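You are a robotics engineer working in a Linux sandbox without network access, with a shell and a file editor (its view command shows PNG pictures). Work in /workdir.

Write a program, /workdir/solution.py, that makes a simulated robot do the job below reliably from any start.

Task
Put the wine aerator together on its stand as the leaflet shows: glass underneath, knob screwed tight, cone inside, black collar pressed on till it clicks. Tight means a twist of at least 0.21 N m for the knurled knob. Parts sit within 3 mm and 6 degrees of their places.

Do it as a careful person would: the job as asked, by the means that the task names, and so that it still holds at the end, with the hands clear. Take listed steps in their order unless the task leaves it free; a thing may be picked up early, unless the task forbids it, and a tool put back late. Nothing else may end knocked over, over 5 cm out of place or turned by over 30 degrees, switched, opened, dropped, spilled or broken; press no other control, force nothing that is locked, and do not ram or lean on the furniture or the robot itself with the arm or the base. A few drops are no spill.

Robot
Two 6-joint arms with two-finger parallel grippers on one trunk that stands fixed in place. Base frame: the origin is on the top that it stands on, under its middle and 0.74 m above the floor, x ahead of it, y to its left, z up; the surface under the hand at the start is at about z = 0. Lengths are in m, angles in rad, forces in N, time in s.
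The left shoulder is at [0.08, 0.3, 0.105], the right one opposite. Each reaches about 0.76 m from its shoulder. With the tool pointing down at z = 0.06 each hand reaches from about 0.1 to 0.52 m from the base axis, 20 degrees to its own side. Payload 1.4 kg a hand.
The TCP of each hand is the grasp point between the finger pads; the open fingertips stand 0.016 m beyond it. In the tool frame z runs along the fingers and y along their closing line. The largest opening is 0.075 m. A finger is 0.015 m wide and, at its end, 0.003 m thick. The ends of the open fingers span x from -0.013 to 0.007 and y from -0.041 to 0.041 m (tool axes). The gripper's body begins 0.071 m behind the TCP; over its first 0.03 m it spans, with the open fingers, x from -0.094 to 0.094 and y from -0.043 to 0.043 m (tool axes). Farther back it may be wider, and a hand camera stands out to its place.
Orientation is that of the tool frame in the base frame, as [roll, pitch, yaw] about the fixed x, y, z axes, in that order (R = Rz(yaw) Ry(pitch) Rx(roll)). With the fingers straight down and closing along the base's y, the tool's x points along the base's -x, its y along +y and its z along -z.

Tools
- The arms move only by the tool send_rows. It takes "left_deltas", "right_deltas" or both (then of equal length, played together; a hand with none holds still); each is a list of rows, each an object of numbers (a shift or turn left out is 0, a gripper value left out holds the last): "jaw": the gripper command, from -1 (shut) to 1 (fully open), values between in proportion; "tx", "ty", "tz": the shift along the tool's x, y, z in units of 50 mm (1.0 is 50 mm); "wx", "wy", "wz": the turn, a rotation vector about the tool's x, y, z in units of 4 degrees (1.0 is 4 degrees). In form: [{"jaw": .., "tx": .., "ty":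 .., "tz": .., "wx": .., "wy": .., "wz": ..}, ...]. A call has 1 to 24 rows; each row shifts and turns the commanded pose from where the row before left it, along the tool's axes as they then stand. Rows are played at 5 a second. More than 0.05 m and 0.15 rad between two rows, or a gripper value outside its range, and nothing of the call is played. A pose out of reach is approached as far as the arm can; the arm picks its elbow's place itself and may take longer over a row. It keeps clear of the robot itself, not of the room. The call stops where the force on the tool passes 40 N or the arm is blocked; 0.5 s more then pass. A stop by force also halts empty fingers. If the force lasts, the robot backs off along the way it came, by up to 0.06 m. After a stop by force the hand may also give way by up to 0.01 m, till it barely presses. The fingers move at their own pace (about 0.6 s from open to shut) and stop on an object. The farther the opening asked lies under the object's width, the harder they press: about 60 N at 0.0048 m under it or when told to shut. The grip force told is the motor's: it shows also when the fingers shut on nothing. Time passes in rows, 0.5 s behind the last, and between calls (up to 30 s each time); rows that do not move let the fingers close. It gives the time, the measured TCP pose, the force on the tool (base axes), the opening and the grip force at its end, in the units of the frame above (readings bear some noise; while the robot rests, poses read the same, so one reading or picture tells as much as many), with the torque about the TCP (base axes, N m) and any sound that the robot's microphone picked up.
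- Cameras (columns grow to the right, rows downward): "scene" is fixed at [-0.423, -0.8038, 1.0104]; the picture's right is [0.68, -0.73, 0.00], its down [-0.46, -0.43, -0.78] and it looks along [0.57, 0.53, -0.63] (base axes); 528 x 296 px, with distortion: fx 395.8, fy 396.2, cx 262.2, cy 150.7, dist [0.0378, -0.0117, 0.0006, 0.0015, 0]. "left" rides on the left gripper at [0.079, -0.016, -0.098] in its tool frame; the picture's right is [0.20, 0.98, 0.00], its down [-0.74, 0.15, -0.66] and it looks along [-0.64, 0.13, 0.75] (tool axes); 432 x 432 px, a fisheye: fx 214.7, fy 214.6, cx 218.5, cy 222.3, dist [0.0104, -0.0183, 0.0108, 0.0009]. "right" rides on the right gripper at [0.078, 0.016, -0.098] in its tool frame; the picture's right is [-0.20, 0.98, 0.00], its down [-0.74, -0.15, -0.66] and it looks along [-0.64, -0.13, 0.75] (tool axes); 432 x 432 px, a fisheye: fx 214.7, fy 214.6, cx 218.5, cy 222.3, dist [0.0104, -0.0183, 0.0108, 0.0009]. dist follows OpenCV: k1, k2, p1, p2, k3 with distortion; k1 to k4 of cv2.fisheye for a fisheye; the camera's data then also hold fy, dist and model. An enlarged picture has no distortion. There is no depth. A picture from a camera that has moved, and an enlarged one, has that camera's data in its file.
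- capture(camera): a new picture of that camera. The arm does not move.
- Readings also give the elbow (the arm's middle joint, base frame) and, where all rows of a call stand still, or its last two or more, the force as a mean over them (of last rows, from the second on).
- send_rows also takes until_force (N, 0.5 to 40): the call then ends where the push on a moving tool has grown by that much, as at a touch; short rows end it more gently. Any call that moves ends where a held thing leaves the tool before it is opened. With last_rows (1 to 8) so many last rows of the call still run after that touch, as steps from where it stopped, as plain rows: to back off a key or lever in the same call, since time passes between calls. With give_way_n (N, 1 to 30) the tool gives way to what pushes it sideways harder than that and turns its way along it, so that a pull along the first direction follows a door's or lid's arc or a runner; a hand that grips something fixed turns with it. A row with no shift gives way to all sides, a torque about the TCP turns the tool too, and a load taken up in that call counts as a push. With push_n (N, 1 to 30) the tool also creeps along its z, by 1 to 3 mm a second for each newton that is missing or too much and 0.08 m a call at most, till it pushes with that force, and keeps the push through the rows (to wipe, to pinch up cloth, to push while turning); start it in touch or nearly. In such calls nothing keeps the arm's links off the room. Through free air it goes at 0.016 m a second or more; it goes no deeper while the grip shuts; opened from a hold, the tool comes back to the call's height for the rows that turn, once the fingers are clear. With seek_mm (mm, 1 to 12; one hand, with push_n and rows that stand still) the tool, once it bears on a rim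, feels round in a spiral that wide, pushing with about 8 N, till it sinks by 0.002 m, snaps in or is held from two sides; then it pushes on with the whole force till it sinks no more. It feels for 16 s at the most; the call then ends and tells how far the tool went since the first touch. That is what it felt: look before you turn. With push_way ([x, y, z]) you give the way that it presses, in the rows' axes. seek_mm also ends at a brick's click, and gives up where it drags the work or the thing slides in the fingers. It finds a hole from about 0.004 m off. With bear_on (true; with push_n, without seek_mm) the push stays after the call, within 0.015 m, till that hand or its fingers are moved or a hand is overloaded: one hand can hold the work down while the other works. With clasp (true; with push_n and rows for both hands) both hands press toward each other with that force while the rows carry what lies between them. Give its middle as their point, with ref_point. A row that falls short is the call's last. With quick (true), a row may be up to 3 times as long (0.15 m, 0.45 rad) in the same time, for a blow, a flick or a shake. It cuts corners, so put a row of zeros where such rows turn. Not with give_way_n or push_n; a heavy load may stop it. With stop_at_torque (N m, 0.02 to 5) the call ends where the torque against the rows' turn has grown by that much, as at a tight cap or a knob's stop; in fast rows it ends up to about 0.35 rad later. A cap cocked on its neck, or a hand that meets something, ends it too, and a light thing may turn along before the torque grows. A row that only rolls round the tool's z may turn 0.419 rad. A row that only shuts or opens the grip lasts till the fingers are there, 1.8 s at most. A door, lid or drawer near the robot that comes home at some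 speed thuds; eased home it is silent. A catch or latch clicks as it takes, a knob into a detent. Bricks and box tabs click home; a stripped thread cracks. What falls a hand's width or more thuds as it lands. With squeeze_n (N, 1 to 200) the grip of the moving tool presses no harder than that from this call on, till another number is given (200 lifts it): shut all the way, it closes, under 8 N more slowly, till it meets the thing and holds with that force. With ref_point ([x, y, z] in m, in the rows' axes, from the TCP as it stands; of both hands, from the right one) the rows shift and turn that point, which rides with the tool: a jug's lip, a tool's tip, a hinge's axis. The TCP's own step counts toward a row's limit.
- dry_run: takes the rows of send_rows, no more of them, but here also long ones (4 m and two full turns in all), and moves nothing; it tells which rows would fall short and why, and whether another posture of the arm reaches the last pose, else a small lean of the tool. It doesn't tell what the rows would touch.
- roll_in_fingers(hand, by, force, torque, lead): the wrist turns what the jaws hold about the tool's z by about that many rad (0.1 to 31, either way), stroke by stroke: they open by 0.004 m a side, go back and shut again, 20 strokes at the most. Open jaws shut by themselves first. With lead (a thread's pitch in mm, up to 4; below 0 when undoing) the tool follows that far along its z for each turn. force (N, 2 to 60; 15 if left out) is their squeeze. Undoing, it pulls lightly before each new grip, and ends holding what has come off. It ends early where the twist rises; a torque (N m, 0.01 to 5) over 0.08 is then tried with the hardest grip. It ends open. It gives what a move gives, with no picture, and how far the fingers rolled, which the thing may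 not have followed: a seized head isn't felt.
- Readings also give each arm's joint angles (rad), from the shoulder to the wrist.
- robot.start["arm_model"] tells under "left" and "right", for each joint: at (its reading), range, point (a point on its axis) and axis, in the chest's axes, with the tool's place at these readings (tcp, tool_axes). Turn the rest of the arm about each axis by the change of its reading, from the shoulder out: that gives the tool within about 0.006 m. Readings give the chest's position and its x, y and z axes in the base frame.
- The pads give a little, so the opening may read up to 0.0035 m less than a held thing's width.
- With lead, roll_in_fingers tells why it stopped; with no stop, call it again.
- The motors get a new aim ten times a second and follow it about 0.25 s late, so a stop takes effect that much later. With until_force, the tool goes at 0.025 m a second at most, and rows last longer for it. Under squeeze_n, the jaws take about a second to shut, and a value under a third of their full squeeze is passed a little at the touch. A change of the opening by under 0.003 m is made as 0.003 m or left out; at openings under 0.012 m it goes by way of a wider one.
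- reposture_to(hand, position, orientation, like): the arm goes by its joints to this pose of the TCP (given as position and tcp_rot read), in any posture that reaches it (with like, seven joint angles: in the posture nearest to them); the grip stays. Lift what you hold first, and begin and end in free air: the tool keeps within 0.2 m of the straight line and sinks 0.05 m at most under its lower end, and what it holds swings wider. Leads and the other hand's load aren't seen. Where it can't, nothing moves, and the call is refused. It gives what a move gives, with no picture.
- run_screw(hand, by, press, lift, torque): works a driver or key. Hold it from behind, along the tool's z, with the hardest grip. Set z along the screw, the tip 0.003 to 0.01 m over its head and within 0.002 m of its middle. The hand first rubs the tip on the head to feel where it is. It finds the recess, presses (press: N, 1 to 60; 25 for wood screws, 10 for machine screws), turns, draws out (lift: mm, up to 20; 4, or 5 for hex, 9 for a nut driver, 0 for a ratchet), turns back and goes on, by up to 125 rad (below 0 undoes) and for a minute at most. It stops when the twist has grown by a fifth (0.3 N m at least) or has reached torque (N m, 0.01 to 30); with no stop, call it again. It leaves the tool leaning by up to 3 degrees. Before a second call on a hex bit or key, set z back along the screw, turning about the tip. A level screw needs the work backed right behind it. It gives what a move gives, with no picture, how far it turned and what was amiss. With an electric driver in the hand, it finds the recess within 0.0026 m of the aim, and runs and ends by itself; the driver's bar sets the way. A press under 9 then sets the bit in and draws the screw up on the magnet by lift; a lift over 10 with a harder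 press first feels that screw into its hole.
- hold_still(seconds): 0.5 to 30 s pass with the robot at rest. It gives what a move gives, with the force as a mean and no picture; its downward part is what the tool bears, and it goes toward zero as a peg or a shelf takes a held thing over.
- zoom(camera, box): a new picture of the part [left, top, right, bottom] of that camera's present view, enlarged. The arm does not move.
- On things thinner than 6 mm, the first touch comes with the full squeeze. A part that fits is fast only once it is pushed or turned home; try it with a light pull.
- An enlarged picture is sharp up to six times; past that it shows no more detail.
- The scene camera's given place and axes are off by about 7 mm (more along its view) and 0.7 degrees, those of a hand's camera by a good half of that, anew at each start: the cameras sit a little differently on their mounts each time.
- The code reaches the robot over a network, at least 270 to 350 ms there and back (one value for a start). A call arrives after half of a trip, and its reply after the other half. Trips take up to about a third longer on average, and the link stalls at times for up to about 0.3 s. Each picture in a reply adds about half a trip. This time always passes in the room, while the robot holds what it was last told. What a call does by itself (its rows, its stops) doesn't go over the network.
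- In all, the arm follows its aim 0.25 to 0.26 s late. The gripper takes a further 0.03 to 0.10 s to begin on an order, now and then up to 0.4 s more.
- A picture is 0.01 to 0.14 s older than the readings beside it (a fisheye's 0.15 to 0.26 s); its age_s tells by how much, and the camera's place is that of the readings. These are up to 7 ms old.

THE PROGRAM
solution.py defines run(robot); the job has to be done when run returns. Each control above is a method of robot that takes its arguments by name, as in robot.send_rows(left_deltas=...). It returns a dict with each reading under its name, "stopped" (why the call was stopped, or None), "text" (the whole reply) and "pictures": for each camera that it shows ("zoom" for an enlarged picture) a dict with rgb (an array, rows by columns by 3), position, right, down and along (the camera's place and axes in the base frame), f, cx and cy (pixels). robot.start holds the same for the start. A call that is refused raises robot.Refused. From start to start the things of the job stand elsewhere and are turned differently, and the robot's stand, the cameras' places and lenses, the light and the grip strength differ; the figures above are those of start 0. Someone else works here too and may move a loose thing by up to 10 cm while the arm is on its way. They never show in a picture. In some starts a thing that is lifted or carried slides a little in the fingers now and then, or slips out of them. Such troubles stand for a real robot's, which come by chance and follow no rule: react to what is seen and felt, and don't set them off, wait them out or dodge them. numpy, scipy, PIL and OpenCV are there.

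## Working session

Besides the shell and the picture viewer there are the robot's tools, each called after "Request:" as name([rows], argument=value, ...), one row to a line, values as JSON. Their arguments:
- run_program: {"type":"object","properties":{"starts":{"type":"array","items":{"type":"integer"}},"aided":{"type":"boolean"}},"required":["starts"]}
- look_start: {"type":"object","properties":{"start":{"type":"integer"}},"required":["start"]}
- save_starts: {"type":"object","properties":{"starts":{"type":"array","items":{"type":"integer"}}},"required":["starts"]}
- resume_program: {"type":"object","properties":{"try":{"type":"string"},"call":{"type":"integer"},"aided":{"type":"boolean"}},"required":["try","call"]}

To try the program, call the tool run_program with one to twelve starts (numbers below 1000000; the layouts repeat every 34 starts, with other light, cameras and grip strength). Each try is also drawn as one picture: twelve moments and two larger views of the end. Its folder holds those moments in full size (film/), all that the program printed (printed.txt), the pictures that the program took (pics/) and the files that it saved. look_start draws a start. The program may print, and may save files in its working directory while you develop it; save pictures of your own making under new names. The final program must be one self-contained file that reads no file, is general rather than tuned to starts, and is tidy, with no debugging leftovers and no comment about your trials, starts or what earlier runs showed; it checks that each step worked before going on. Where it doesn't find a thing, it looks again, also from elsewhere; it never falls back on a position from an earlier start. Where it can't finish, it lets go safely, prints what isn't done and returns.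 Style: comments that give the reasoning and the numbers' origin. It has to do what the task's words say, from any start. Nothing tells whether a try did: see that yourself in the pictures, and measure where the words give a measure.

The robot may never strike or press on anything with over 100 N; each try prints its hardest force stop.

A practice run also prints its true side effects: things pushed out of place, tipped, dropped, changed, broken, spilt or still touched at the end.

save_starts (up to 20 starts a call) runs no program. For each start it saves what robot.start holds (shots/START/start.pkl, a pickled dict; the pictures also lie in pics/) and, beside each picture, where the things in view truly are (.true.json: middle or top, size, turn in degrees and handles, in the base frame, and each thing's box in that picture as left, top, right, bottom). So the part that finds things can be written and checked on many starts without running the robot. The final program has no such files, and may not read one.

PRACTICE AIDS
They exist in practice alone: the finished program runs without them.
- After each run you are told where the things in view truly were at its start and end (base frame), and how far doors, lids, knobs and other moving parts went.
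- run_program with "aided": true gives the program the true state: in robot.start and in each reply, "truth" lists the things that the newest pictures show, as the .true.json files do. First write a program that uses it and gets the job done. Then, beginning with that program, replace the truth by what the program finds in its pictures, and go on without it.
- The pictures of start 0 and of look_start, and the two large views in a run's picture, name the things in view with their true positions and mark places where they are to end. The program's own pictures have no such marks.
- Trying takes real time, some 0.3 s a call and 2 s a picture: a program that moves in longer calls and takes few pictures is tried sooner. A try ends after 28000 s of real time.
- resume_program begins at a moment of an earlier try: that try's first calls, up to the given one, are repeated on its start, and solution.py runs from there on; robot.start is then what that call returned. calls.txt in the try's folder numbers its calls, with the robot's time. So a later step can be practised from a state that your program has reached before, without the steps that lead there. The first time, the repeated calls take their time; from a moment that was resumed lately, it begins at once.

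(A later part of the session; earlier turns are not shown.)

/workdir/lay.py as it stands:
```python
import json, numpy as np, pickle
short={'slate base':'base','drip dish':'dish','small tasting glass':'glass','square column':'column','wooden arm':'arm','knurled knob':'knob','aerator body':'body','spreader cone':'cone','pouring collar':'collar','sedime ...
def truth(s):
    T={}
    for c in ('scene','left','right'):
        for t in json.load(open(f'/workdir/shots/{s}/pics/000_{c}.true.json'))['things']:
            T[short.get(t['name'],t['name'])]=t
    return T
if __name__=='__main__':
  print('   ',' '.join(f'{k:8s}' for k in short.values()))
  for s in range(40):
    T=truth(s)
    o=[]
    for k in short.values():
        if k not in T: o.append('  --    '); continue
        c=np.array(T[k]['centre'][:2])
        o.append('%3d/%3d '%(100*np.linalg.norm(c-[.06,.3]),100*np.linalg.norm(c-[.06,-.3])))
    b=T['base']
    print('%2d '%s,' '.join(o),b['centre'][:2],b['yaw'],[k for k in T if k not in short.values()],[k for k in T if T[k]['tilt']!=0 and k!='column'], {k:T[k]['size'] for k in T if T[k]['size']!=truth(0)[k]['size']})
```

```bash
cd /workdir; cat src/plan.py
```

```text
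# ======================================================================================================================
# Planning grips and paths
# ======================================================================================================================

STAND_OFF = 0.075   # from here the open jaws come in, with the whole part in the camera's view
HOVER = 0.018       # over a seat's mouth, this is more than the arm errs before it has looked


@dataclasses.dataclass
class Grip:
    """A way to hold a part."""
    hand: str
    tool: np.ndarray   # the tool's pose in the part's frame
    width: float
    cost: float
    bite: np.ndarray   # the point between the pads, in the part's frame
    turns: float       # how freely the part turns about its axis there, from 0 to 1
    key: tuple         # what tells it from the part's other grips

    def play(self, mm, degrees):
        """A covariance for the part's pose in the fingers. They centre and square it, but let it slide and swivel."""
        closing = self.tool[:3, 1]
        A = own_twists(pose(np.c_[np.cross(closing, UP), closing, UP], self.bite))
        return A @ spread(mm * np.array([1, 0.3, 1]), degrees * np.array([0.3, 1, self.turns])) @ A.T

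    @property
    def opening(self):
        """Coming in, the jaws leave 9 mm a side for what is not known of the part's place."""
        return min(self.width + 0.018, 0.075)

    @property
    def parting(self):
        """Letting go, 6 mm a side will do, and 4 mm on the cone's stem."""
        return min(self.width + (0.012 if self.width > 0.015 else 0.008), 0.075)


@dataclasses.dataclass
class Visit:
    """How a hand comes to a part, or leaves it, at one place."""
    cost: float
    grip: Grip
    spin: np.ndarray = None   # a turn about the part's axis under which it looks the same
    way: np.ndarray = None    # from the grip to where the open jaws are clear of it
    half: float = 0           # on the knob: how far the hand can turn either way from here


@dataclasses.dataclass
class Plan:
    """How to take a part and set it down: in its seat, or at a spot on the table."""
    cost: float
    take: Visit = None
    give: Visit = None
    spot: np.ndarray = None


def cheapest(options):
    return min((option for option in options if np.isfinite(option.cost)), key=lambda option: option.cost, default=None)


def spins(name):
    """The turns about its axis under which a part looks the same; for a round one, every 10 degrees."""
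    n = STEPS[name].ways or 36
    return turn(2, np.arange(n) * 2 * np.pi / n)


def grips(name, steep=False):
    """The jaws close across the part's axis and lean about their closing line.

    With a positive lean the camera is low and sees under the part; about 30 degrees is best for that, and for the
    wrist's reach over the stand. Steep leans are for a part that lies on its side."""
    step = STEPS[name]
    leans = (-55, -42, -30, -18, -5, 10, 20, 28, 36, 43, 48, 53, 60) + ((-85, -70, 68, 76, 88) if steep else ())
    for k, (bite, width, turns) in enumerate(step.bites):
        for a, lean, hand in itertools.product(np.radians(turns), leans, SIDE):
            tool = (shift(*np.array(bite) / 1000) @ turn(2, a) @ turn(1, np.pi - np.radians(lean))
                    @ shift(z=-step.pad / 1000))
            turning = 0 if not step.ways else 1 if len(turns) > 2 else 0.05
            cost = 0.4 * k + abs(np.sin(a)) + abs(lean - 30) / 60
            yield Grip(hand, tool, width / 1000, cost, np.array(bite) / 1000, turning, (hand, k, a, lean))


def push_bias(hand, q, point, force):
    """By how much the soft joints' aim has to lead for the tool to bear straight down at a point.

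    push_n presses along the leaning tool, and a few newtons sideways at the top would walk the stand away."""
    return joint_twists(hand, q).T @ np.r_[-force * UP, np.cross(point, -force * UP)] / STIFFNESS


def outside(hull, P):
    """How far points lie outside a convex outline on the table."""
    return (P[..., :2] @ hull.equations[:, :2].T + hull.equations[:, 2]).max(-1)


class Planner:
    """Finds grips and paths that are in reach and keep clear of all that the belief holds.

    The costs only rank the choices. A unit is about what is lost by 60 degrees of lean, by coming within 0.05 rad
    of a joint's limit, or by reaching 0.08 m out of the space that is known to be free."""

    def __init__(self, belief):
        self.belief = belief
        self.rest = {hand: belief.joints[hand] for hand in SIDE}
        around = np.array([unit(v) for v in itertools.product((-1, 0, 1), repeat=2)])
        robot = np.vstack([MAST_BALLS[:, :4],
                           *(np.column_stack(arm_balls(hand, self.rest[hand], 0.075)[:2]) for hand in SIDE)])
        plates = [(0.06 + x, 0.3 * s + y) for x in (-0.035, 0.035) for y in (-0.1, 0.1) for s in (1, -1)]
        # Seen from above: where there is no wall, and where there is table.
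        self.free = ConvexHull(np.vstack([(robot[:, None, :2] + robot[:, None, 3:] * around).reshape(-1, 2), plates]))
        self.table = None
        self.floor = 0                              # the height that the arms keep above
        self.caution = 1                            # the share of the wanted air that is insisted on
        self.failed = collections.Counter()         # what speaks against choices that have led to trouble
        self.barred = {hand: [] for hand in SIDE}   # postures in which an arm was held back

    def map_room(self):
        """Walls may be near, but none runs between the robot and the things; between the things there is table."""
        things = self.things()
        feet = {name: apply(T, SHAPES[name].skin)[:, :2] for name, T in things.items()}
        self.free = ConvexHull(np.vstack([self.free.points, *feet.values()]))
        self.table = ConvexHull(np.vstack([*feet.values(), [(0.06, -0.2), (0.06, 0.2), (0.2, 0)]]))

    def solve(self, hand, T):
        """The joints as they are to read for a true tool pose, and their margin to the limits."""
        q, margin = ik(hand, T)
        q = q - self.belief.correction(hand)
        return q, np.minimum(margin + 0.03, np.minimum(q - Q_LOW, Q_HIGH - q).min(-1))

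    def things(self, without=()):
        """The poses of all known things that are not in a hand."""
        b = self.belief
        return {name: b.pose(name) for name in SHAPES
                if name in b.local and name not in without and b.parent[name] not in SIDE}

    def clearance(self, hand, Q, opening, things, other_joints, load=None):
        """For each row of joints: the least room beyond the wanted air, up to 0.03, and the reach out of known space.

        The leaflet and the other arm are known less well than the parts, and are given 15 and 20 mm more."""
        P, radii, air = arm_balls(hand, Q + self.belief.correction(hand), opening, load)
        gap = P[..., 2] - self.floor
        need = radii + self.caution * air
        for name, T in things.items():
            shape = SHAPES[name]
            near = np.linalg.norm(P - apply(T, shape.middle), axis=-1) < shape.radius + need + 0.03
            if near.any():
                gap[near] = np.minimum(gap[near], shape.distance(apply(inv(T), P[near]))
                                       - (0.015 if name == "leaflet" else 0))
        other = OTHER[hand]
        centres, r, _ = arm_balls(other, other_joints, 0.075)
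        fixed = np.vstack([MAST_BALLS[:12, :4] + [0, 0, 0, 0.004], np.c_[centres, r + 0.02][r > 0.01]])
        big = radii > 0.0025
        gap[:, big] = np.minimum(gap[:, big], Balls(fixed[:, :3], fixed[:, 3]).distance(P[:, big]))
        # The wrist and the hand can also meet the robot's feet and their own upper arm.
        own = len(UPPER_BALLS) + len(FORE_BALLS)
        gap[:, own:] = np.minimum(gap[:, own:], guard_distance(P[:, own:]) + 0.012 * (1 - self.caution))
        for k in range(len(UPPER_BALLS)):
            gap[:, own + 2:] = np.minimum(gap[:, own + 2:],
                                          np.linalg.norm(P[:, own + 2:] - P[:, k:k + 1], axis=-1) - radii[k])
        return np.minimum((gap - need).min(-1), 0.03), np.maximum(outside(self.free, P[:, big]) + radii[big], 0).max(-1)

    def cost(self, hand, stations, opening, things):
        """What speaks against each of several series of tool poses; infinite where one is out of reach or collides."""
        Q, margin = self.solve(hand, stations)
        margin = margin.min(0)
        cost = 3 * np.maximum(0.3 - margin, 0) + 0.5 * abs(Q[0, :, 4]) + 0.15 * abs(Q[0, :, 5])
        cost[margin < 0.05] = np.inf
        for q in self.barred[hand]:
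            cost += 5 * np.exp(-(((Q - q) / 0.5) ** 2).sum(-1)).max(0)
        room, over = np.ones(len(cost)), np.zeros(len(cost))
        for rows in Q:
            ok = np.isfinite(cost)
            if not ok.any():
                break
            r, o = self.clearance(hand, rows[ok], opening, things, self.rest[OTHER[hand]])
            room[ok], over[ok] = np.minimum(room[ok], r), np.maximum(over[ok], o)
            cost[(room < 0) | (over > 0.12)] = np.inf
        return cost + 100 * np.maximum(0.004 - room, 0) + 12 * over

    def visit(self, name, grip, T, rise, opening, turns=None, extra=None):
        """The best way to have a part at pose T in this grip, with room to raise it and for the jaws to come or go.

        The jaws come along their own line; where the arm lacks the reach for that, from above or level."""
        turns = spins(name) if turns is None else turns
        tool = T @ turns @ grip.tool
        things = {**self.things(), name: T}
        cost = self.cost(grip.hand, np.array([moved_by(tool, u * rise * UP) for u in (0, 0.5, 1)]), opening, things)
        cost += 0 if extra is None else extra(tool)
        best = np.argsort(cost)[:min(8, np.isfinite(cost).sum())]
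        back = -tool[best, :3, 2]
        options = []
        for k, way in enumerate((back, 0.7 * unit(0.2 * back + UP), unit(back * [1, 1, 0.25]))):
            stations = np.array([moved_by(tool[best], u * STAND_OFF * way) for u in (0.3, 0.6, 1)])
            total = (grip.cost + self.failed[name, grip.key] + cost[best]
                     + 0.5 * self.cost(grip.hand, stations, opening, things) + 0.5 * k)
            options += [Visit(c, grip, turns[i], STAND_OFF * w) for c, i, w in zip(total, best, way)]
        return cheapest(options) or Visit(np.inf, grip)

    def rise(self, name):
        """How far a part is lifted straight up; from a seat it has to come all the way out."""
        return 0.03 if self.belief.parent[name] is None else STEPS[name].depth / 1000 + HOVER

    def above(self, hand, T, opening):
        """The joints for a pose 30 mm over this one, or for as far up as the arm has the reach and the room."""
        Q, margin = self.solve(hand, moved_by(T, np.outer([0, 0.01, 0.02, 0.03], UP)))
        room = self.clearance(hand, Q, opening, self.things(), self.belief.joints[OTHER[hand]])[0]
        return Q[np.cumprod((margin > 0.05) & (room > 0))[1:].sum()]

    def take(self, name, grip):
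        return self.visit(name, grip, self.belief.pose(name), self.rise(name), grip.opening)

    def give(self, name, grip):
        """How to set a part into its seat. Its mouth is to lie within 0.7 rad of the camera's axis, where pictures
        can be enlarged; for the collar, the joints need room for the lead that presses it."""
        step = STEPS[name]
        T = self.belief.pose(step.on) @ seat_of(name)
        mouth = T[:3, 3] + step.depth / 1000 * UP

        def extra(tool):
            ray = unit(apply(inv(moved_by(tool, (step.depth / 1000 + 0.004) * UP) @ MOUNT[grip.hand]),
                             mouth[None])[:, 0])
            cost = 10 * np.maximum(np.arccos(ray[:, 2]) - 0.7, 0)
            if name == "collar":
                Q = self.solve(grip.hand, tool)[0]
                Q = Q + [push_bias(grip.hand, q, mouth, PRESS) for q in Q]
                cost += 20 * np.maximum(0.05 - np.minimum(Q - Q_LOW, Q_HIGH - Q).min(-1), 0)
            return cost

        return self.visit(name, grip, T, step.depth / 1000 + HOVER, grip.parting, extra=extra)

    def relay(self, name, takes, gives, later):
        """A free spot on the table where one grip can set the part down and another can take it up again.

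        Spots are drawn at random, 0.03 m or more from all else. The planner `later` knows the room as it will be."""
        shape, things = SHAPES[name], {**later.things([name]), **self.things([name])}
        rests = RESTS[name][:2 if name == "column" else 1]
        rng = np.random.default_rng(0)
        kind = rng.integers(len(rests), size=4000)
        poses = (pose(p=rng.uniform([0.05, -0.7, 0], [0.6, 0.7, 0], (4000, 3)))
                 @ turn(2, rng.uniform(0, 2 * np.pi, 4000)) @ rests[kind])
        P = apply(poses, shape.skin)
        robot = np.vstack([MAST_BALLS[:2], *FOOT_BALLS.values()])
        room = np.min([Balls(robot[:, :3], robot[:, 3] + 0.05).distance(P),
                       *(SHAPES[n].distance(apply(inv(T), P)) for n, T in things.items())], (0, 2))
        good = np.nonzero((room > 0.03) & (outside(self.table, P).max(1) < 0))[0][:500 if STEPS[name].ways else 80]
        # Stood on end, the column tips at 7 degrees: that is the last choice.
        poses, total, chosen = poses[good], 8 * np.maximum(0.08 - room[good], 0) + 7 * kind[good], []
        for planner, visits in ((self, takes), (later, gives))[:2 if gives else 1]:
            visits = [v for hand in SIDE
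                      for v in sorted((v for v in visits if v.grip.hand == hand), key=lambda v: v.cost)[:12]]
            costs, things = [], planner.things([name])
            for v in visits:
                tool = (poses[:, None] @ spins(name)[::1 if STEPS[name].ways else 2] @ v.grip.tool).reshape(-1, 4, 4)
                stations = np.array([tool, moved_by(tool, 0.03 * UP), moved_by(tool, -STAND_OFF * tool[:, :3, 2])])
                costs.append(v.cost + planner.cost(v.grip.hand, stations, v.grip.opening, things)
                             .reshape(len(poses), -1).min(1))
            total = total + np.min(costs, 0)
            chosen.append([visits[i] for i in np.argmin(costs, 0)])
        for i in np.argsort(total)[:min(10, np.isfinite(total).sum())]:
            give = self.visit(name, chosen[0][i].grip, poses[i], 0.03, chosen[0][i].grip.opening)
            if np.isfinite(give.cost):
                return Plan(total[i] + 3, chosen[0][i], give, poses[i])
        return Plan(np.inf)

    def takes(self, name):
        lying = self.belief.pose(name)[2, 2] < 0.7
        return [take for grip in grips(name, lying or name == "column")
                if np.isfinite((take := self.take(name, grip)).cost)]

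    def gives(self, name):
        return [give for grip in grips(name, name == "column") if np.isfinite((give := self.give(name, grip)).cost)]

    def direct(self, name, takes):
        return cheapest(Plan(take.cost + give.cost, take, give)
                        for take in takes for give in [self.give(name, take.grip)])

    def plan(self, name, held=None):
        """How to bring a part to its seat; by way of the table, where no one grip serves well at both ends."""
        takes = [Visit(0, held)] if held else self.takes(name)
        plans = [self.direct(name, takes) or Plan(np.inf)]
        if plans[0].cost > 9 and takes and (gives := self.gives(name)):
            plans.append(self.relay(name, takes, gives, self))
        return cheapest(plans)

    def aside(self, name, grip):
        """How to leave a held part on any free spot of the table."""
        return cheapest([self.relay(name, [Visit(0, grip)], [], self)])

    def somehow(self, planning, *arguments):
        """Plan with all the air that is wanted round the arm; in a tight spot, with less."""
        for self.caution in (1, 0.6, 0.25):
            if found := planning(*arguments):
                break
        self.caution = 1
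        return found

    def rescue(self, name):
        """How to move a part now, if the growing stand would bar the way to it by the time of its step."""
        later = copy.copy(self)
        later.belief = copy.deepcopy(self.belief)
        for other in itertools.takewhile(name.__ne__, STEPS):
            later.belief.put(other, STEPS[other].on, seat_of(other), spread(0, 0))
        costs = [min((take.cost for take in planner.takes(name)), default=np.inf) for planner in (self, later)]
        if costs[1] > costs[0] + 1.5 and (gives := later.gives(name)):
            return cheapest([self.relay(name, self.takes(name), gives, later)])
        return None

    def strokes(self):
        """The grip, the arrival and half the arc for turning the knob; 100 degrees at most, for the wrist's sake."""
        step = np.radians(5)
        turns, things = turn(2, np.arange(72) * step), self.things()
        options = []
        for grip in grips("knob"):
            ends = [self.belief.pose("column") @ shift(z=z) for z in (KNOB_HOME, seat_of("knob")[2, 3])]
            cost = self.cost(grip.hand, np.array([T @ turns @ grip.tool for T in ends]), grip.parting,
                             {n: T for n, T in things.items() if n != "knob"})
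            for half in (10, 8, 6, 4, 3):
                worst = np.max([np.roll(cost, k) for k in range(-half, half + 1)], 0)
                if np.isfinite(worst.min()):
                    visit = self.visit("knob", grip, ends[1], 0, grip.opening, turns[[worst.argmin()]])
                    visit.cost, visit.half = visit.cost + worst.min() + 16 / half, half * step
                    options.append(visit)
        return cheapest(options)

    def choose_rest(self, hand):
        """A high pose for the idle arm: out of the other's way to the stand, inside the space that is known to be
        free, and with its camera on the stand. When this is asked anew, the directions chosen before count less."""
        bends = ((-0.15, 1.25, 1.2), (-0.15, 1.25, 1.4), (-0.15, 0.85, 1.3))
        Q = np.array([[yaw, *bend, side, roll] for yaw in np.radians(np.arange(-60, 91, 15)) for bend in bends
                      for side in (0, -0.4, 0.4, -0.8, 0.8) for roll in (0, -0.8, 0.8, -1.5, 1.5)])
        room, over = self.clearance(hand, Q, 0.075, self.things(), self.rest[OTHER[hand]])
        P, base = arm_balls(hand, Q, 0.075)[0][:, len(UPPER_BALLS):], self.belief.pose("base")[:3, 3]
        lane = np.linspace(base + 0.25 * UP, [0.06, -0.3 * SIDE[hand], 0.35], 6)
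        far = np.linalg.norm(P[:, :, None] - lane, axis=-1).min(1)
        rays = unit(apply(inv(fk(hand, Q) @ MOUNT[hand]), base + np.outer([0, 0.2], UP)))
        askew = np.clip(np.arccos(rays[..., 2]).max(1) - 0.65, 0, 1)
        cost = (100 * (0.03 - room) + 12 * over
                + 5 * np.maximum(0.4 - far[:, 0], 0) + 8 * np.maximum(0.25 - far.min(1), 0))
        cost += (askew + abs(Q[:, [0, 4, 5]]) @ [0.1, 0.1, 0.03]
                 + [self.failed[hand, round(yaw / 0.6)] for yaw in Q[:, 0]])
        self.rest[hand] = Q[cost.argmin()]
        self.failed[hand, round(self.rest[hand][0] / 0.6)] += 1

    def lookouts(self, hand):
        """High poses from which a hand's camera looks down over the table, and what speaks against each."""
        bends = ((-0.15, 1.25, 1.45), (-0.5, 1.7, 1.45), (0.1, 1.3, 1.45))
        Q = np.array([[yaw, *bend, side, 0] for yaw in np.radians(np.arange(-75, 91, 15)) for bend in bends
                      for side in (0, -0.35, 0.35)])
        room, over = self.clearance(hand, Q, 0.075, self.things(), self.belief.joints[OTHER[hand]])
        good = (room > 0.02) & (over < 0.1)
        return Q[good], 10 * over[good]

    def path(self, hand, start, goal, opening, load=None):
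        """Joint waypoints from start to goal, or None: the shortest way through a net, its legs checked as needed.

        The net is first made of raised and drawn-in poses over both ends, then also of random ones near these. Each
        round asks for less room and allows more reach out of known space."""
        things, other = self.things(), self.belief.joints[OTHER[hand]]
        ends = np.array([start, goal])
        room, over = self.clearance(hand, ends, opening, things, other, load)

        def vias(q):
            T = fk(hand, q)
            inward = np.r_[[0.06, 0.3 * SIDE[hand]] - T[:2, 3], 0]
            moves = [z * UP + pull * unit(inward)
                     for z in (0.03, 0.07, 0.13, 0.22, 0.32) for pull in (0, np.linalg.norm(inward) - 0.27)]
            return [*ik(hand, moved_by(T, moves))[0], [q[0], -0.15, 1.25, 1.2, 0, 0], [q[0], -0.15, 0.85, 1.3, 0, 0]]

        def allowed(Q, most, limit):
            """The room asked for grows from what there is at the ends to the most on the way."""
            away = np.linalg.norm(fk(hand, Q)[:, None, :3, 3] - fk(hand, ends)[:, :3, 3], axis=-1)
            wanted = np.minimum((room - 0.003 + 7 * most * away).min(1), most)
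            have, out = self.clearance(hand, Q, opening, things, other, load)
            return (have >= wanted) & (out < over.max() + limit)

        rng = np.random.default_rng(0)
        seeds = np.array([*ends, *vias(start), *vias(goal)])
        for extra, most, limit in ((0, 0.02, 0.02), (0, 0.02, 0.06), (120, 0.015, 0.06), (200, 0.006, 0.15)):
            nodes = (seeds[rng.integers(len(seeds), size=extra)]
                     + rng.normal(size=(extra, 6)) * rng.uniform(0.05, 0.4, (extra, 1)))
            nodes = np.clip(np.vstack([seeds[2:], nodes]), Q_LOW + 0.06, Q_HIGH - 0.06)
            nodes = np.vstack([ends, nodes[allowed(nodes, most, limit)]])
            tips = fk(hand, nodes)[:, :3, 3]
            length = np.linalg.norm(tips - tips[:, None], axis=-1) + 0.05 * abs(nodes - nodes[:, None]).sum(-1) + 0.03
            checked = set()
            for _ in range(600):
                before = dijkstra(length, indices=1, return_predecessors=True)[1]
                if before[0] < 0:
                    break
                way = [0]
                while way[-1] != 1:
                    way.append(before[way[-1]])
                legs = [leg for leg in zip(way, way[1:]) if leg not in checked]
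                if not legs:
                    return nodes[way]
                i, j = legs[-1] if legs[-1][1] == 1 else legs[0]
                if allowed(np.linspace(nodes[i], nodes[j], 2 + int(abs(nodes[i] - nodes[j]).max() / 0.04)),
                           most, limit).all():
                    checked |= {(i, j), (j, i)}
                else:
                    length[i, j] = length[j, i] = np.inf
        return None
```

```bash
cd /workdir; cat src/spec.py src/parts.py; cat exp/harness.py exp/e17.py; cat t37.py t47.py
```

```text
@dataclasses.dataclass
class Step:
    """How a part is held and where it goes; lengths in mm."""
    on: str            # the part that takes it
    seat: tuple        # its place in that part's frame
    depth: float       # how far above the seat it is clear of that part
    bites: list        # where the pads may go: the point between them, the width there, turns about the axis in degrees
    pad: float         # how far beyond the TCP such a point lies
    squeeze: float     # N: gentle on glass and thin parts, hardest where a part could swivel or is to be pressed
    ways: int = 0      # in how many turns about its axis it looks the same; 0 for a round one
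    free: float = 0    # how much of the depth it only passes round a thin stud or stem


# In the leaflet's order. Seats and depths follow from the profiles; the knob's is where its thread begins to take.
# Low parts are held at the fingers' very tips, so that these stay clear of the rim round the seat.
STEPS = {
    "dish": Step("base", (40, 0, 20), 6, [((0, 0, 15), 60, [0])], 10, 30),
    "glass": Step("dish", (0, 0, 4), 13, [((0, 0, 48), 49.6, [0])], 2, 20),
    "column": Step("base", (-50, 0, 20), 40, [((0, 0, 90), 20, [0]), ((0, 0, 115), 20, [0])], 11, 60, 4),
    "arm": Step("column", (0, 0, 130), 29,
                [((0, 0, 12), 34, [0, 180]), ((35, 0, 11.5), 23.8, [0, 180]),
                 ((90, 0, 12), 51.2, [-40, -20, 0, 20, 40, 140, 160, 180, 200, 220])], 10, 50, 1, 14),
    "knob": Step("column", (0, 0, 153), 6, [((0, 0, 14), 32, [0])], 9, 40),
    "body": Step("arm", (90, 0, -33.8), 50.2, [((0, 0, 70), 46, [0])], 4, 40),
    "cone": Step("body", (0, 0, 54), 32, [((0, 0, 39), 12, [0])], 9, 20),
    "collar": Step("body", (0, 0, 78.5), 20.5, [((0, 0, 24), 56.2, [0])], 2, 60, 0, 13),
    "sieve": Step("collar", (0, 0, 32.1), 11.9, [((0, 0, 21), 56.6, [0])], 10, 30),
}
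# Screwed down, the knob bears on the wooden arm, 146 mm up the column. The 8 mm stud has the M8 pitch.
KNOB_HOME, PITCH = 0.146, 0.00125
TIGHT = 0.34     # N m as read: the 0.21 that is asked, and a margin for the wrist's friction, which is in the reading
HOLD_DOWN = 8    # N on the knob while it is tightened, so that the stand doesn't turn along on the table
PRESS = 32       # N at most on the collar: a push fit takes up to about 25, and the joints' friction some more


def seat_of(name):
    return shift(*np.array(STEPS[name].seat) / 1000)


def play_of(name, mm, degrees):
    """A covariance for a part's pose; a round part's turn about its axis means nothing and is left alone."""
    return spread(mm, degrees * np.array([1, 1, name not in STEPS or STEPS[name].ways > 0]))


def on_table(T, mm, degrees, lift=0.3):
    """A covariance, in its own axes, for a thing at pose T that may have slid and turned on the table."""
    R = np.kron(np.eye(2), T[:3, :3])
    return R.T @ spread([mm, mm, lift], [lift, lift, degrees]) @ R


def resting(name, tilts):
    """Poses in which a thing lies on the table, its middle over the origin, tipped about its y by these degrees."""
    shape = SHAPES[name]
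    poses = turn(1, -np.radians(tilts)) @ pose(p=-shape.middle)
    lowest = apply(poses, shape.edges(np.array([1.0, 0, 0]), 0.002)[:, :3])[..., 2].min(1)
    return pose(p=-lowest[:, None] * UP) @ poses


# First how a part is laid out, then how it can come to lie after a fall; the odd angles follow from the profiles.
RESTS = {name: resting(name, tilts) for name, tilts in {
    "dish": [0, 180], "glass": [0, 88], "column": [90, 0], "arm": [0], "knob": [0, 180, 90], "body": [0, 80.5, 180],
    "cone": [0, 107], "collar": [0, 90, 180], "sieve": [0, 180]}.items()}
RESTS.update({"base": np.eye(4)[None], "leaflet": np.eye(4)[None]})


# ======================================================================================================================
# The aerator
# ======================================================================================================================

# The profiles, in mm, are measured in enlarged pictures of the parts. Each part's frame has z along its axis as it
# sits on the stand, and z = 0 at its underside. The base has the column's socket at x = -50 and the dish's ring at
# x = 40; the wooden arm has its square head at x = 0 and its ring 90 mm on, so over the dish.
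PARTS = {
    "base": Shape(
        Lathe([(0, 3), (55, 3), (55, 19.2), (54.2, 20), (0, 20)], box=(35, 0)),
        Lathe([(10.3, 20), (16, 20), (16, 60), (12.5, 60), (10.3, 57.8)], at=(-50, 0, 0), box=(0, 0)),
        Lathe([(30.6, 20), (35, 20), (35, 26), (32.5, 26), (30.6, 23.8)], at=(40, 0, 0))),
    "dish": Shape(Lathe([(0, 0), (28.5, 0), (30, 1.5), (30, 17), (27.5, 17), (26, 15.5), (26, 4), (0, 4)])),
    "glass": Shape(Lathe([(0, 0), (23.2, 0), (25.9, 74), (24, 74, 0), (21.5, 6, 0), (0, 6)]), clear=True),
    "column": Shape(
        Lathe([(0, 0), (8.6, 0), (10, 1.4), (10, 130), (7, 130), (7, 144), (5.8, 145), (0, 145)], box=(0, 0)),
        Lathe([(0, 145), (4, 145), (4, 157.8), (3, 159), (0, 159)])),
    "arm": Shape(
        Lathe([(8.7, 0), (17, 0), (17, 16.4), (8.7, 16.4), (7.2, 15), (7.2, 1.6)], box=(0, 0)),
        Lathe([(0, 0), (11.9, 0), (11.9, 15.3), (0, 15.3)], at=(42, 0, 0), box=(15, 0)),
        Lathe([(15.1, 0), (25.6, 0), (25.6, 16.4), (17.1, 16.4), (15.1, 14.5)], at=(90, 0, 0))),
    "knob": Shape(Lathe([(0, 0), (11, 0), (11, 6), (16, 6), (16, 19.5), (14, 22), (0, 22)])),
    "body": Shape(Lathe([(0, 0), (14, 0), (14.8, 1), (14.8, 49.7), (23, 49.7), (23, 86), (21, 86), (19, 84),
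                         (19, 54.5), (0, 54.5)])),
    "cone": Shape(Lathe([(0, 0), (15.6, 0), (18, 2.4), (18, 4), (6, 14), (6, 43), (4, 45), (0, 45)])),
    "collar": Shape(Lathe([(25.4, 0), (28.3, 0), (28.3, 44), (26.6, 44), (25, 42.4), (25, 20), (19, 16), (19, 8),
                           (23.3, 8), (23.3, 2.7)])),
    "sieve": Shape(Lathe([(0, 0), (20.6, 0), (24.6, 5), (24.6, 11.9), (28.3, 11.9), (28.3, 23), (23.6, 23),
                          (21.5, 21), (21.5, 5.6), (0, 5.6)])),
}
# The leaflet stands on a leaning board. It is only to be kept clear of, so the wedge behind it counts as solid.
BOARD = [(-210, -96.5, 0), (210, -96.5, 0), (210, 38, 265), (-210, 38, 265)]
SHAPES = {**PARTS, "leaflet": Shape(Hull(BOARD + [(-210, 96.5, 0), (210, 96.5, 0)],
                                         list(zip(BOARD, np.roll(BOARD, 1, 0)))))}
TURNED = ("leaflet", "base", "column", "arm")   # the things that are not round
import pickle,time,traceback,os
class Spy:
    """counts calls, keeps the last truth"""
    def __init__(s,robot,n=0): s.robot=robot; s.start=robot.start; s.Refused=robot.Refused; s.n=n; s.truth=tru(robot.start); s.clock=robot.start['clock']; s.job=None; s.fresh=set(s.truth); s.was_held=set(); s.last=None
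    def __getattr__(s,k):
        f=getattr(s.robot,k)
        def g(**a):
            if s.clock>3200: raise RuntimeError('too long')
            s.n+=1; r=f(**a); t=tru(r); s.clock=r.get('clock',s.clock); s.last=r
            if k!='send_rows': s.fresh=set(t)
            for n,v in t.items():
                o=s.truth.get(n); held=s.job is not None and s.job.belief.parent.get(n) in SIDE
                if o and not held and n not in s.was_held and (np.linalg.norm(np.subtract(v['centre'],o['centre']))>.0035 or abs(v['tilt']-o['tilt'])>5) and n!='knob':
                    print('   MOVED',s.n,n,o['centre'],'->',v['centre'],o['yaw'],v['yaw'],'tilt',v['tilt'])
                s.was_held=(set(s.was_held)-{n})|({n} if held else set())
            s.truth.update(t)
            if k=='send_rows':
                extra=[l for l in r['text'].split('\n') if not l.startswith(('left_','right_','clock','chest','stops so far','left joints allow','right joints allow'))]
                if any(extra): print('   TEXT',s.n,' | '.join(extra)[:300])
            return r
        return g
def dev(base):
  class Dev(base):
    fits=[]
    def say(s,*a): print('%3d %4.0fs cpu%4.0f'%(s.robot.n,s.robot.clock,time.process_time()),*a,flush=True)
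    def note(s,view,name,T0,T,q,m,n,cov=None):
        t=s.robot.truth.get(name); e=''
        if t: e=(1000*(apply(T,SHAPES[name].middle)-t['centre'])).round(0)
        print('      fit%d@%d %s %s q=%.2f m=%.1f n=%d move'%(len(s.fits),s.robot.n,view.camera,name,q,m,n),err(T0,T),'vs truth',e)
        s.fits.append(dict(view={k:getattr(view,k) for k in ('T','f','c','model','dist','size','camera')},name=name,T0=T0,T=T,q=q,m=m,n=n,cov=cov,call=s.robot.n,truth=dict(s.robot.truth),
            things={k:s.belief.pose(k) for k in SHAPES if k in s.belief.local},parent=dict(s.belief.parent),hands={h:(s.belief.pose(h),s.opening[h],s.belief.joints[h]+s.belief.correction(h)) for h in SIDE}))
    def dump(s): pickle.dump(s.fits,open('fits.pkl','wb'))
    def advance(s,name):
        s.checkpoint(); super().advance(name)
    def checkpoint(s):
        def plain(v):
            if isinstance(v,View): return ('View',{a:getattr(v,a) for a in ('rgb','T','f','c','model','dist','size')})
            if isinstance(v,Grip): return ('Grip',v.__dict__)
            if isinstance(v,Trace): return ('Trace',v.__dict__)
            if isinstance(v,dict): return {k:plain(x) for k,x in v.items()}
            return v
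        p=s.planner
        d=dict(belief=s.belief.__dict__,planner=dict(rest=p.rest,failed=p.failed,barred=p.barred,free=p.free.points,table=p.table.points),truth=s.robot.truth,
               more=plain({k:v for k,v in s.__dict__.items() if k not in ('belief','planner','robot','reply')}))
        pickle.dump(d,open('ck_%d.pkl'%s.robot.n,'wb')); s.dump()
  return Dev
def restore(cls,robot,run,n):
    d=pickle.load(open(f'/workdir/runs/{run}/ck_{n}.pkl','rb')); s=cls.__new__(cls); s.robot=Spy(robot,n); s.robot.job=s; s.robot.truth={**d['truth'],**s.robot.truth}
    s.belief=Belief(); s.belief.__dict__.update(d['belief'])
    def full(v):
        if isinstance(v,tuple) and len(v)==2 and v[0]=='View': o=View.__new__(View); o.__dict__.update(v[1]); return o
        if isinstance(v,tuple) and len(v)==2 and v[0]=='Grip': return Grip(**{'key':0,**v[1]})
        if isinstance(v,tuple) and len(v)==2 and v[0]=='Trace': return Trace(**v[1])
        if isinstance(v,dict): return {k:full(x) for k,x in v.items()}
        return v
    s.__dict__.update(full(d['more'])); s.planner=p=Planner(s.belief); p.rest=d['planner']['rest']; p.failed=d['planner']['failed']; p.barred=d['planner'].get('barred',p.barred); p.free=ConvexHull(d['planner']['free']); p.table=ConvexHull(d['planner']['table'])
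    s.reply=robot.start
    return s
def logged(f):
    """run f with all prints going to log.txt; print only a digest"""
    import sys,io
    out=sys.stdout; sys.stdout=open('log.txt','w',buffering=1)
    try: f()
    except Exception: traceback.print_exc(file=sys.stdout)
    sys.stdout.close(); sys.stdout=out
    L=open('log.txt').read().split('\n')
    print('\n'.join(l[:130] for l in [l for l in L[:-3] if l.startswith(('Trouble',))][:4]+L[-3:]))
def verdict(j):
    """errors of the parts against their places, by the last truth"""
    for c in ('scene','left','right'): j.robot.capture(camera=c)
    t=j.robot.truth
    if 'base' not in t: return 'no truth'
    T={'base':truth_pose(t['base'],'base')}; o=[]; T['base'][2,3]=0
    for n,s in STEPS.items():
        T[n]=T[s.on]@(shift(z=KNOB_HOME) if n=='knob' else shift(z=.078) if n=='collar' else seat_of(n))
        if n in t:
            d=1000*np.linalg.norm(apply(T[n],SHAPES[n].middle)-t[n]['centre'])
            if d>2.1 or t[n]['tilt']>3: o.append('%s %.1fmm %.0fdeg'%(n,d,t[n]['tilt']))
            if n in ('dish','body','collar'): T[n][:3,3]=t[n]['centre']-SHAPES[n].middle
    return o
def finish(j):
    try: j.work()
    finally: j.say('DONE',len(j.done),verdict(j)); j.dump()
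class Logging:
    def scan(j,cam,*a):
        j.say('scan',cam,list(j.lost)); super().scan(cam,*a)
    def panorama(j,cam,P):
        v=super().panorama(cam,P)
        if v is not None:
            k=j.robot.n; cv2.imwrite(f'pano_{k}_{cam}.png',v.rgb[:,:,::-1])
            pickle.dump(dict(view={a:getattr(v,a) for a in ('T','f','c','model','dist','size','camera')},truth=dict(j.robot.truth),belief=j.belief.__dict__,opening=j.opening,
              things={n:j.belief.pose(n) for n in SHAPES if n in j.belief.local}),open(f'pano_{k}_{cam}.pkl','wb'))
        return v
    def find_lost(j):
        names=list(j.lost)
        if names and j.planner.table is not None: j.checkpoint()
        super().find_lost()
        for n in names:
            t=j.robot.truth.get(n)
            if t and n in j.belief.local:
                T=j.belief.pose(n); j.say('FOUND',n,j.belief.parent[n],(1000*(apply(T,SHAPES[n].middle)-t['centre'])).round(0),'tilt %.0f/%.0f'%(np.degrees(np.arccos(np.clip(T[2,2],-1,1))),t['tilt']))
class J(Logging,Job): pass
def run(robot):
    def f():
        j=dev(J)(Spy(robot)); j.robot.job=j; finish(j)
    logged(f)
from t9 import *
def from_ck(path):
    d=pickle.load(open(path,'rb')); b=Belief(); b.__dict__.update(d['belief']); p=Planner(b); p.rest=d['planner']['rest']; p.free=ConvexHull(d['planner']['free']); p.table=ConvexHull(d['planner']['table']); return b,p
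if __name__=='__main__':
  b,p=from_ck('runs/040_start13/ck_98.pkl'); name='dish'; T=b.pose(name); print(T[:3,3],{h:np.degrees(b.correction(h)).round(1) for h in SIDE})
  for g in grips(name):
    tool=T@spins(name)@g.tool; Q,m=p.solve(g.hand,tool)
    ok=m>.0
    if not ok.any(): continue
    r,o=p.clearance(g.hand,Q,g.opening,p.things(),p.rest[OTHER[g.hand]]); r[~ok]=-1; i=r.argmax()
    P,radii,air=arm_balls(g.hand,Q[i]+b.correction(g.hand),g.opening); own=len(UPPER_BALLS)+len(FORE_BALLS)
    gd=(guard_distance(P)-radii-air)[own:]; md=(Balls(MAST_BALLS[:12,:3],MAST_BALLS[:12,3]+.004).distance(P)-radii-air)
    print(g.hand,round(lean(g)),'n',ok.sum(),'room %.1f margin %.2f over %.2f'%(1000*r[i],m[i],o[i]),'guard %.1f (%d) mast %.1f (%d)'%(1000*gd.min(),gd.argmin(),1000*md.min(),md.argmin()-own),'take',p.take(name,g).cost)
from t9 import *
def tumble(s,name,k,rng):
    b=world(s); p=Planner(b); p.map_room()
    for h in SIDE: p.choose_rest(h); b.joints[h]=p.rest[h]
    for o in itertools.takewhile(name.__ne__,STEPS): b.put(o,STEPS[o].on,seat_of(o),spread(0,0))
    at=b.pose(name)[:3,3]*[1,1,0]
    b.put(name,None,pose(p=at)@turn(2,rng.uniform(0,6.28))@RESTS[name][k],spread(0,0)); o=[]
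    for _ in range(3):
        plan=p.somehow(p.plan,name)
        if plan is None: o.append('FAIL(takes %d)'%len(p.takes(name))); break
        o.append('%s%s%+d %.1f'%('' if plan.spot is None else '~',plan.take.grip.hand[0],round(lean(plan.take.grip)),plan.cost))
        if plan.spot is None: break
        b.put(name,None,plan.spot,spread(0,0))
    return ' '.join(o)
rng=np.random.default_rng(1)
for name,k in [(a.split(':')[0],int(a.split(':')[1])) for a in sys.argv[1:]]:
    print(name,k,' | '.join(tumble(s,name,k,rng) for s in (0,2,3,4,5,6,7,8,10,11)),flush=True)
```

```bash
cd /workdir; export OMP_NUM_THREADS=1 OPENBLAS_NUM_THREADS=1; cat t9.py; (time timeout 550 python t47.py body:1 cone:1) 2>&1 | tail -8
```

```text
from dev import *
import lay,time,sys
def world(s,jiggle=None):
    T=lay.truth(s)
    for k in (s+34,s-34):
        if 0<=k<40: T={**lay.truth(k),**T}
    r=pickle.load(open(f'shots/{s}/start.pkl','rb'))
    b=Belief()
    for h in SIDE: b.joints[h]=read_joints(r,h)
    for n,t in T.items(): b.put(n,None,truth_pose(t,n),spread(0,0))
    if s==13: b.put('sieve',None,shift(.40,-.35),spread(0,0))
    if s==25: b.put('body',None,shift(.35,-.32),spread(0,0))
    return b
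def lean(g): return np.degrees(np.arctan2(np.cross(g.tool[:3,1],g.tool[:3,2])[2],-g.tool[2,2]))*-1
def simulate(s,verbose=False):
    b=world(s); op={'left':.075,'right':.075}; p=Planner(b); o=[]; t0=time.time(); p.map_room()
    def go(h,q,name=None,tag=''):
        load=None if name is None else balls((apply(b.local[name],SHAPES[name].skin),3,4))
        if p.path(h,b.joints[h],q,op[h],load) is None: o.append('NOPATH'+tag)
        b.joints[h]=q
    for h in SIDE: p.choose_rest(h)
    o.append('rest '+' '.join('%d(%d)'%(np.degrees(p.rest[h][0]).round(),np.degrees(np.arccos(unit(apply(inv(fk(h,p.rest[h])@MOUNT[h]),b.pose('base')[:3,3]+.15*UP))[2]))) for h in SIDE))
    def room(h):
        if abs(b.joints[OTHER[h]]-p.rest[OTHER[h]]).max()>.1: go(OTHER[h],p.rest[OTHER[h]],tag='rest')
    def do(name,plan):
            st=STEPS[name]
            take,spot,give=plan.take,plan.spot,plan.give; g=take.grip; h=g.hand; room(h); op[h]=g.opening
            T=b.pose(name)@take.spin@g.tool; go(h,p.solve(h,moved_by(T,take.way))[0],tag='take')
            b.joints[h]=p.solve(h,moved_by(T,.03*UP))[0]; op[h]=g.width; b.put(name,h,inv(g.tool),spread(0,0))
            G=(b.pose(st.on)@seat_of(name) if spot is None else spot); T=G@give.spin@g.tool
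            q0=p.solve(h,moved_by(T,UP*(st.depth/1000+HOVER if spot is None else .03)))[0]; q1=p.above(h,moved_by(T,UP*(st.depth/1000+HOVER if spot is None else .03)),g.width); up=fk(h,q1)[2,3]-fk(h,q0)[2,3]; o.append('up%.0f'%(1000*up)) if up<.025 else 0; go(h,q1,name,'give')
            b.put(name,None,G,spread(0,0)); b.joints[h]=p.solve(h,moved_by(T,give.way))[0]; op[h]=g.parting
            o.append('%s%s%+d%s %.1f'%('' if spot is None else '^' if name=='column' and G[2,2]>.5 else '~',h[0],round(lean(g)),'' if name!='arm' else 'bmr'[int(round(g.width*1000))!=34 and 1+(g.width>.04)],plan.cost))
    for name in list(STEPS)[3:]:
        plan=p.rescue(name)
        if plan: o.append('RESCUE '+name); do(name,plan)
    for name,st in STEPS.items():
        for k in range(3):
            plan=p.plan(name)
            if plan is None: o.append('FAIL '+name); break
            do(name,plan)
            if plan.spot is None: break
        b.put(name,st.on,seat_of(name),spread(0,0))
        if name=='knob':
            v=p.strokes()
            if v is None: o.append('NOSTROKE')
            else:
                h=v.grip.hand; room(h); o.append('(%s%+d %d %.1f)'%(h[0],lean(v.grip),2*np.degrees(v.half),v.cost)); op[h]=v.grip.opening
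                go(h,p.solve(h,moved_by(b.pose(name)@v.spin@v.grip.tool,v.way))[0],tag='knob')
    for h in SIDE: room(h)
    print('%2d'%s,' | '.join(o),'%.0fs'%(time.time()-t0),flush=True)
if __name__=='__main__':
  for s in [int(a) for a in sys.argv[1:]] or range(34): simulate(s)
body 1 r+60 2.2 | r-42 4.9 | l+68 3.8 | l-42 4.8 | r+43 1.5 | r+76 6.3 | r+48 2.4 | r+88 4.9 | r+76 2.5 | r+88 5.5
cone 1 FAIL(takes 0) | FAIL(takes 0) | FAIL(takes 0) | FAIL(takes 0) | FAIL(takes 0) | FAIL(takes 0) | FAIL(takes 0) | FAIL(takes 0) | FAIL(takes 0) | FAIL(takes 0)

real	0m9.796s
user	0m8.093s
sys	0m0.480s
```

```bash
cd /workdir; grep -v '^      fit' runs/045_start130/log.txt | sed -n '/plan body/,$p' | grep -v '^.*scan\|sighted' | head -60
```

```text
542 1182s cpu  81 plan body 0.8 right False
   MOVED 547 body [0.393, -0.257, 0.043] -> [0.4, -0.319, 0.043] 165.0 162.0 tilt 0
Trouble: the body is not where it was.
557 1206s cpu  83 FOUND body None [ 4.  9. -0.] tilt 0/0
557 1206s cpu  84 plan body 1.1 right False
   MOVED 570 cone [0.489, -0.156, 0.023] -> [0.558, -0.06, 0.012] 64.0 107.0 tilt 107
   TEXT 570 heard: thud | stopped in row 13 (right hand): the held thing left the tool; the commanded pose is now the measured one
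Trouble: the right arm stopped: stopped in row 13 (right hand): the held thing left the tool; the commanded pose is now the measured one.
   MOVED 571 cone [0.558, -0.06, 0.012] -> [0.515, -0.037, 0.012] 107.0 -122.0 tilt 107
   MOVED 572 body [0.348, -0.212, 0.022] -> [0.309, -0.199, 0.021] 159.0 174.0 tilt 81
   MOVED 572 cone [0.515, -0.037, 0.012] -> [0.487, -0.089, 0.012] -122.0 22.0 tilt 107
   MOVED 573 cone [0.487, -0.089, 0.012] -> [0.534, -0.111, 0.012] 22.0 -168.0 tilt 107
   MOVED 574 cone [0.534, -0.111, 0.012] -> [0.561, -0.081, 0.012] -168.0 60.0 tilt 107
   MOVED 575 cone [0.561, -0.081, 0.012] -> [0.554, -0.052, 0.012] 60.0 -63.0 tilt 107
   MOVED 576 cone [0.554, -0.052, 0.012] -> [0.535, -0.038, 0.012] -63.0 172.0 tilt 107
   MOVED 577 cone [0.535, -0.038, 0.012] -> [0.526, -0.036, 0.012] 172.0 171.0 tilt 107
577 1244s cpu  86 FOUND body None [1. 7. 1.] tilt 80/81
Trouble: no way is found to bring the body to its place.
882 1468s cpu 115 FOUND body None [1. 7. 1.] tilt 80/81
Trouble: no way is found to bring the body to its place.
1096 1626s cpu 137 FOUND body None [1. 7. 1.] tilt 80/81
Trouble: no way is found to bring the body to its place.
1305 1792s cpu 160 FOUND body None [1. 7. 1.] tilt 81/81
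Trouble: no way is found to bring the body to its place.
1535 1963s cpu 183 FOUND body None [6. 6. 1.] tilt 81/81
Trouble: no way is found to bring the body to its place.
1740 2129s cpu 203 FOUND body None [2. 7. 1.] tilt 81/81
Trouble: no way is found to bring the body to its place.
1955 2288s cpu 224 FOUND body None [2. 8. 1.] tilt 81/81
Trouble: no way is found to bring the body to its place.
2166 2455s cpu 247 FOUND body None [2. 7. 1.] tilt 81/81
Trouble: no way is found to bring the body to its place.
2397 2628s cpu 270 FOUND body None [7. 7. 1.] tilt 81/81
Trouble: no way is found to bring the body to its place.
2604 2797s cpu 291 FOUND body None [2. 8. 1.] tilt 81/81
Not done: body, cone, collar, sieve.
2618 2832s cpu 292 DONE 5 ['body 244.5mm 81deg', 'cone 274.7mm 107deg', 'collar 85.5mm 0deg', 'sieve 108.6mm 0deg']
```

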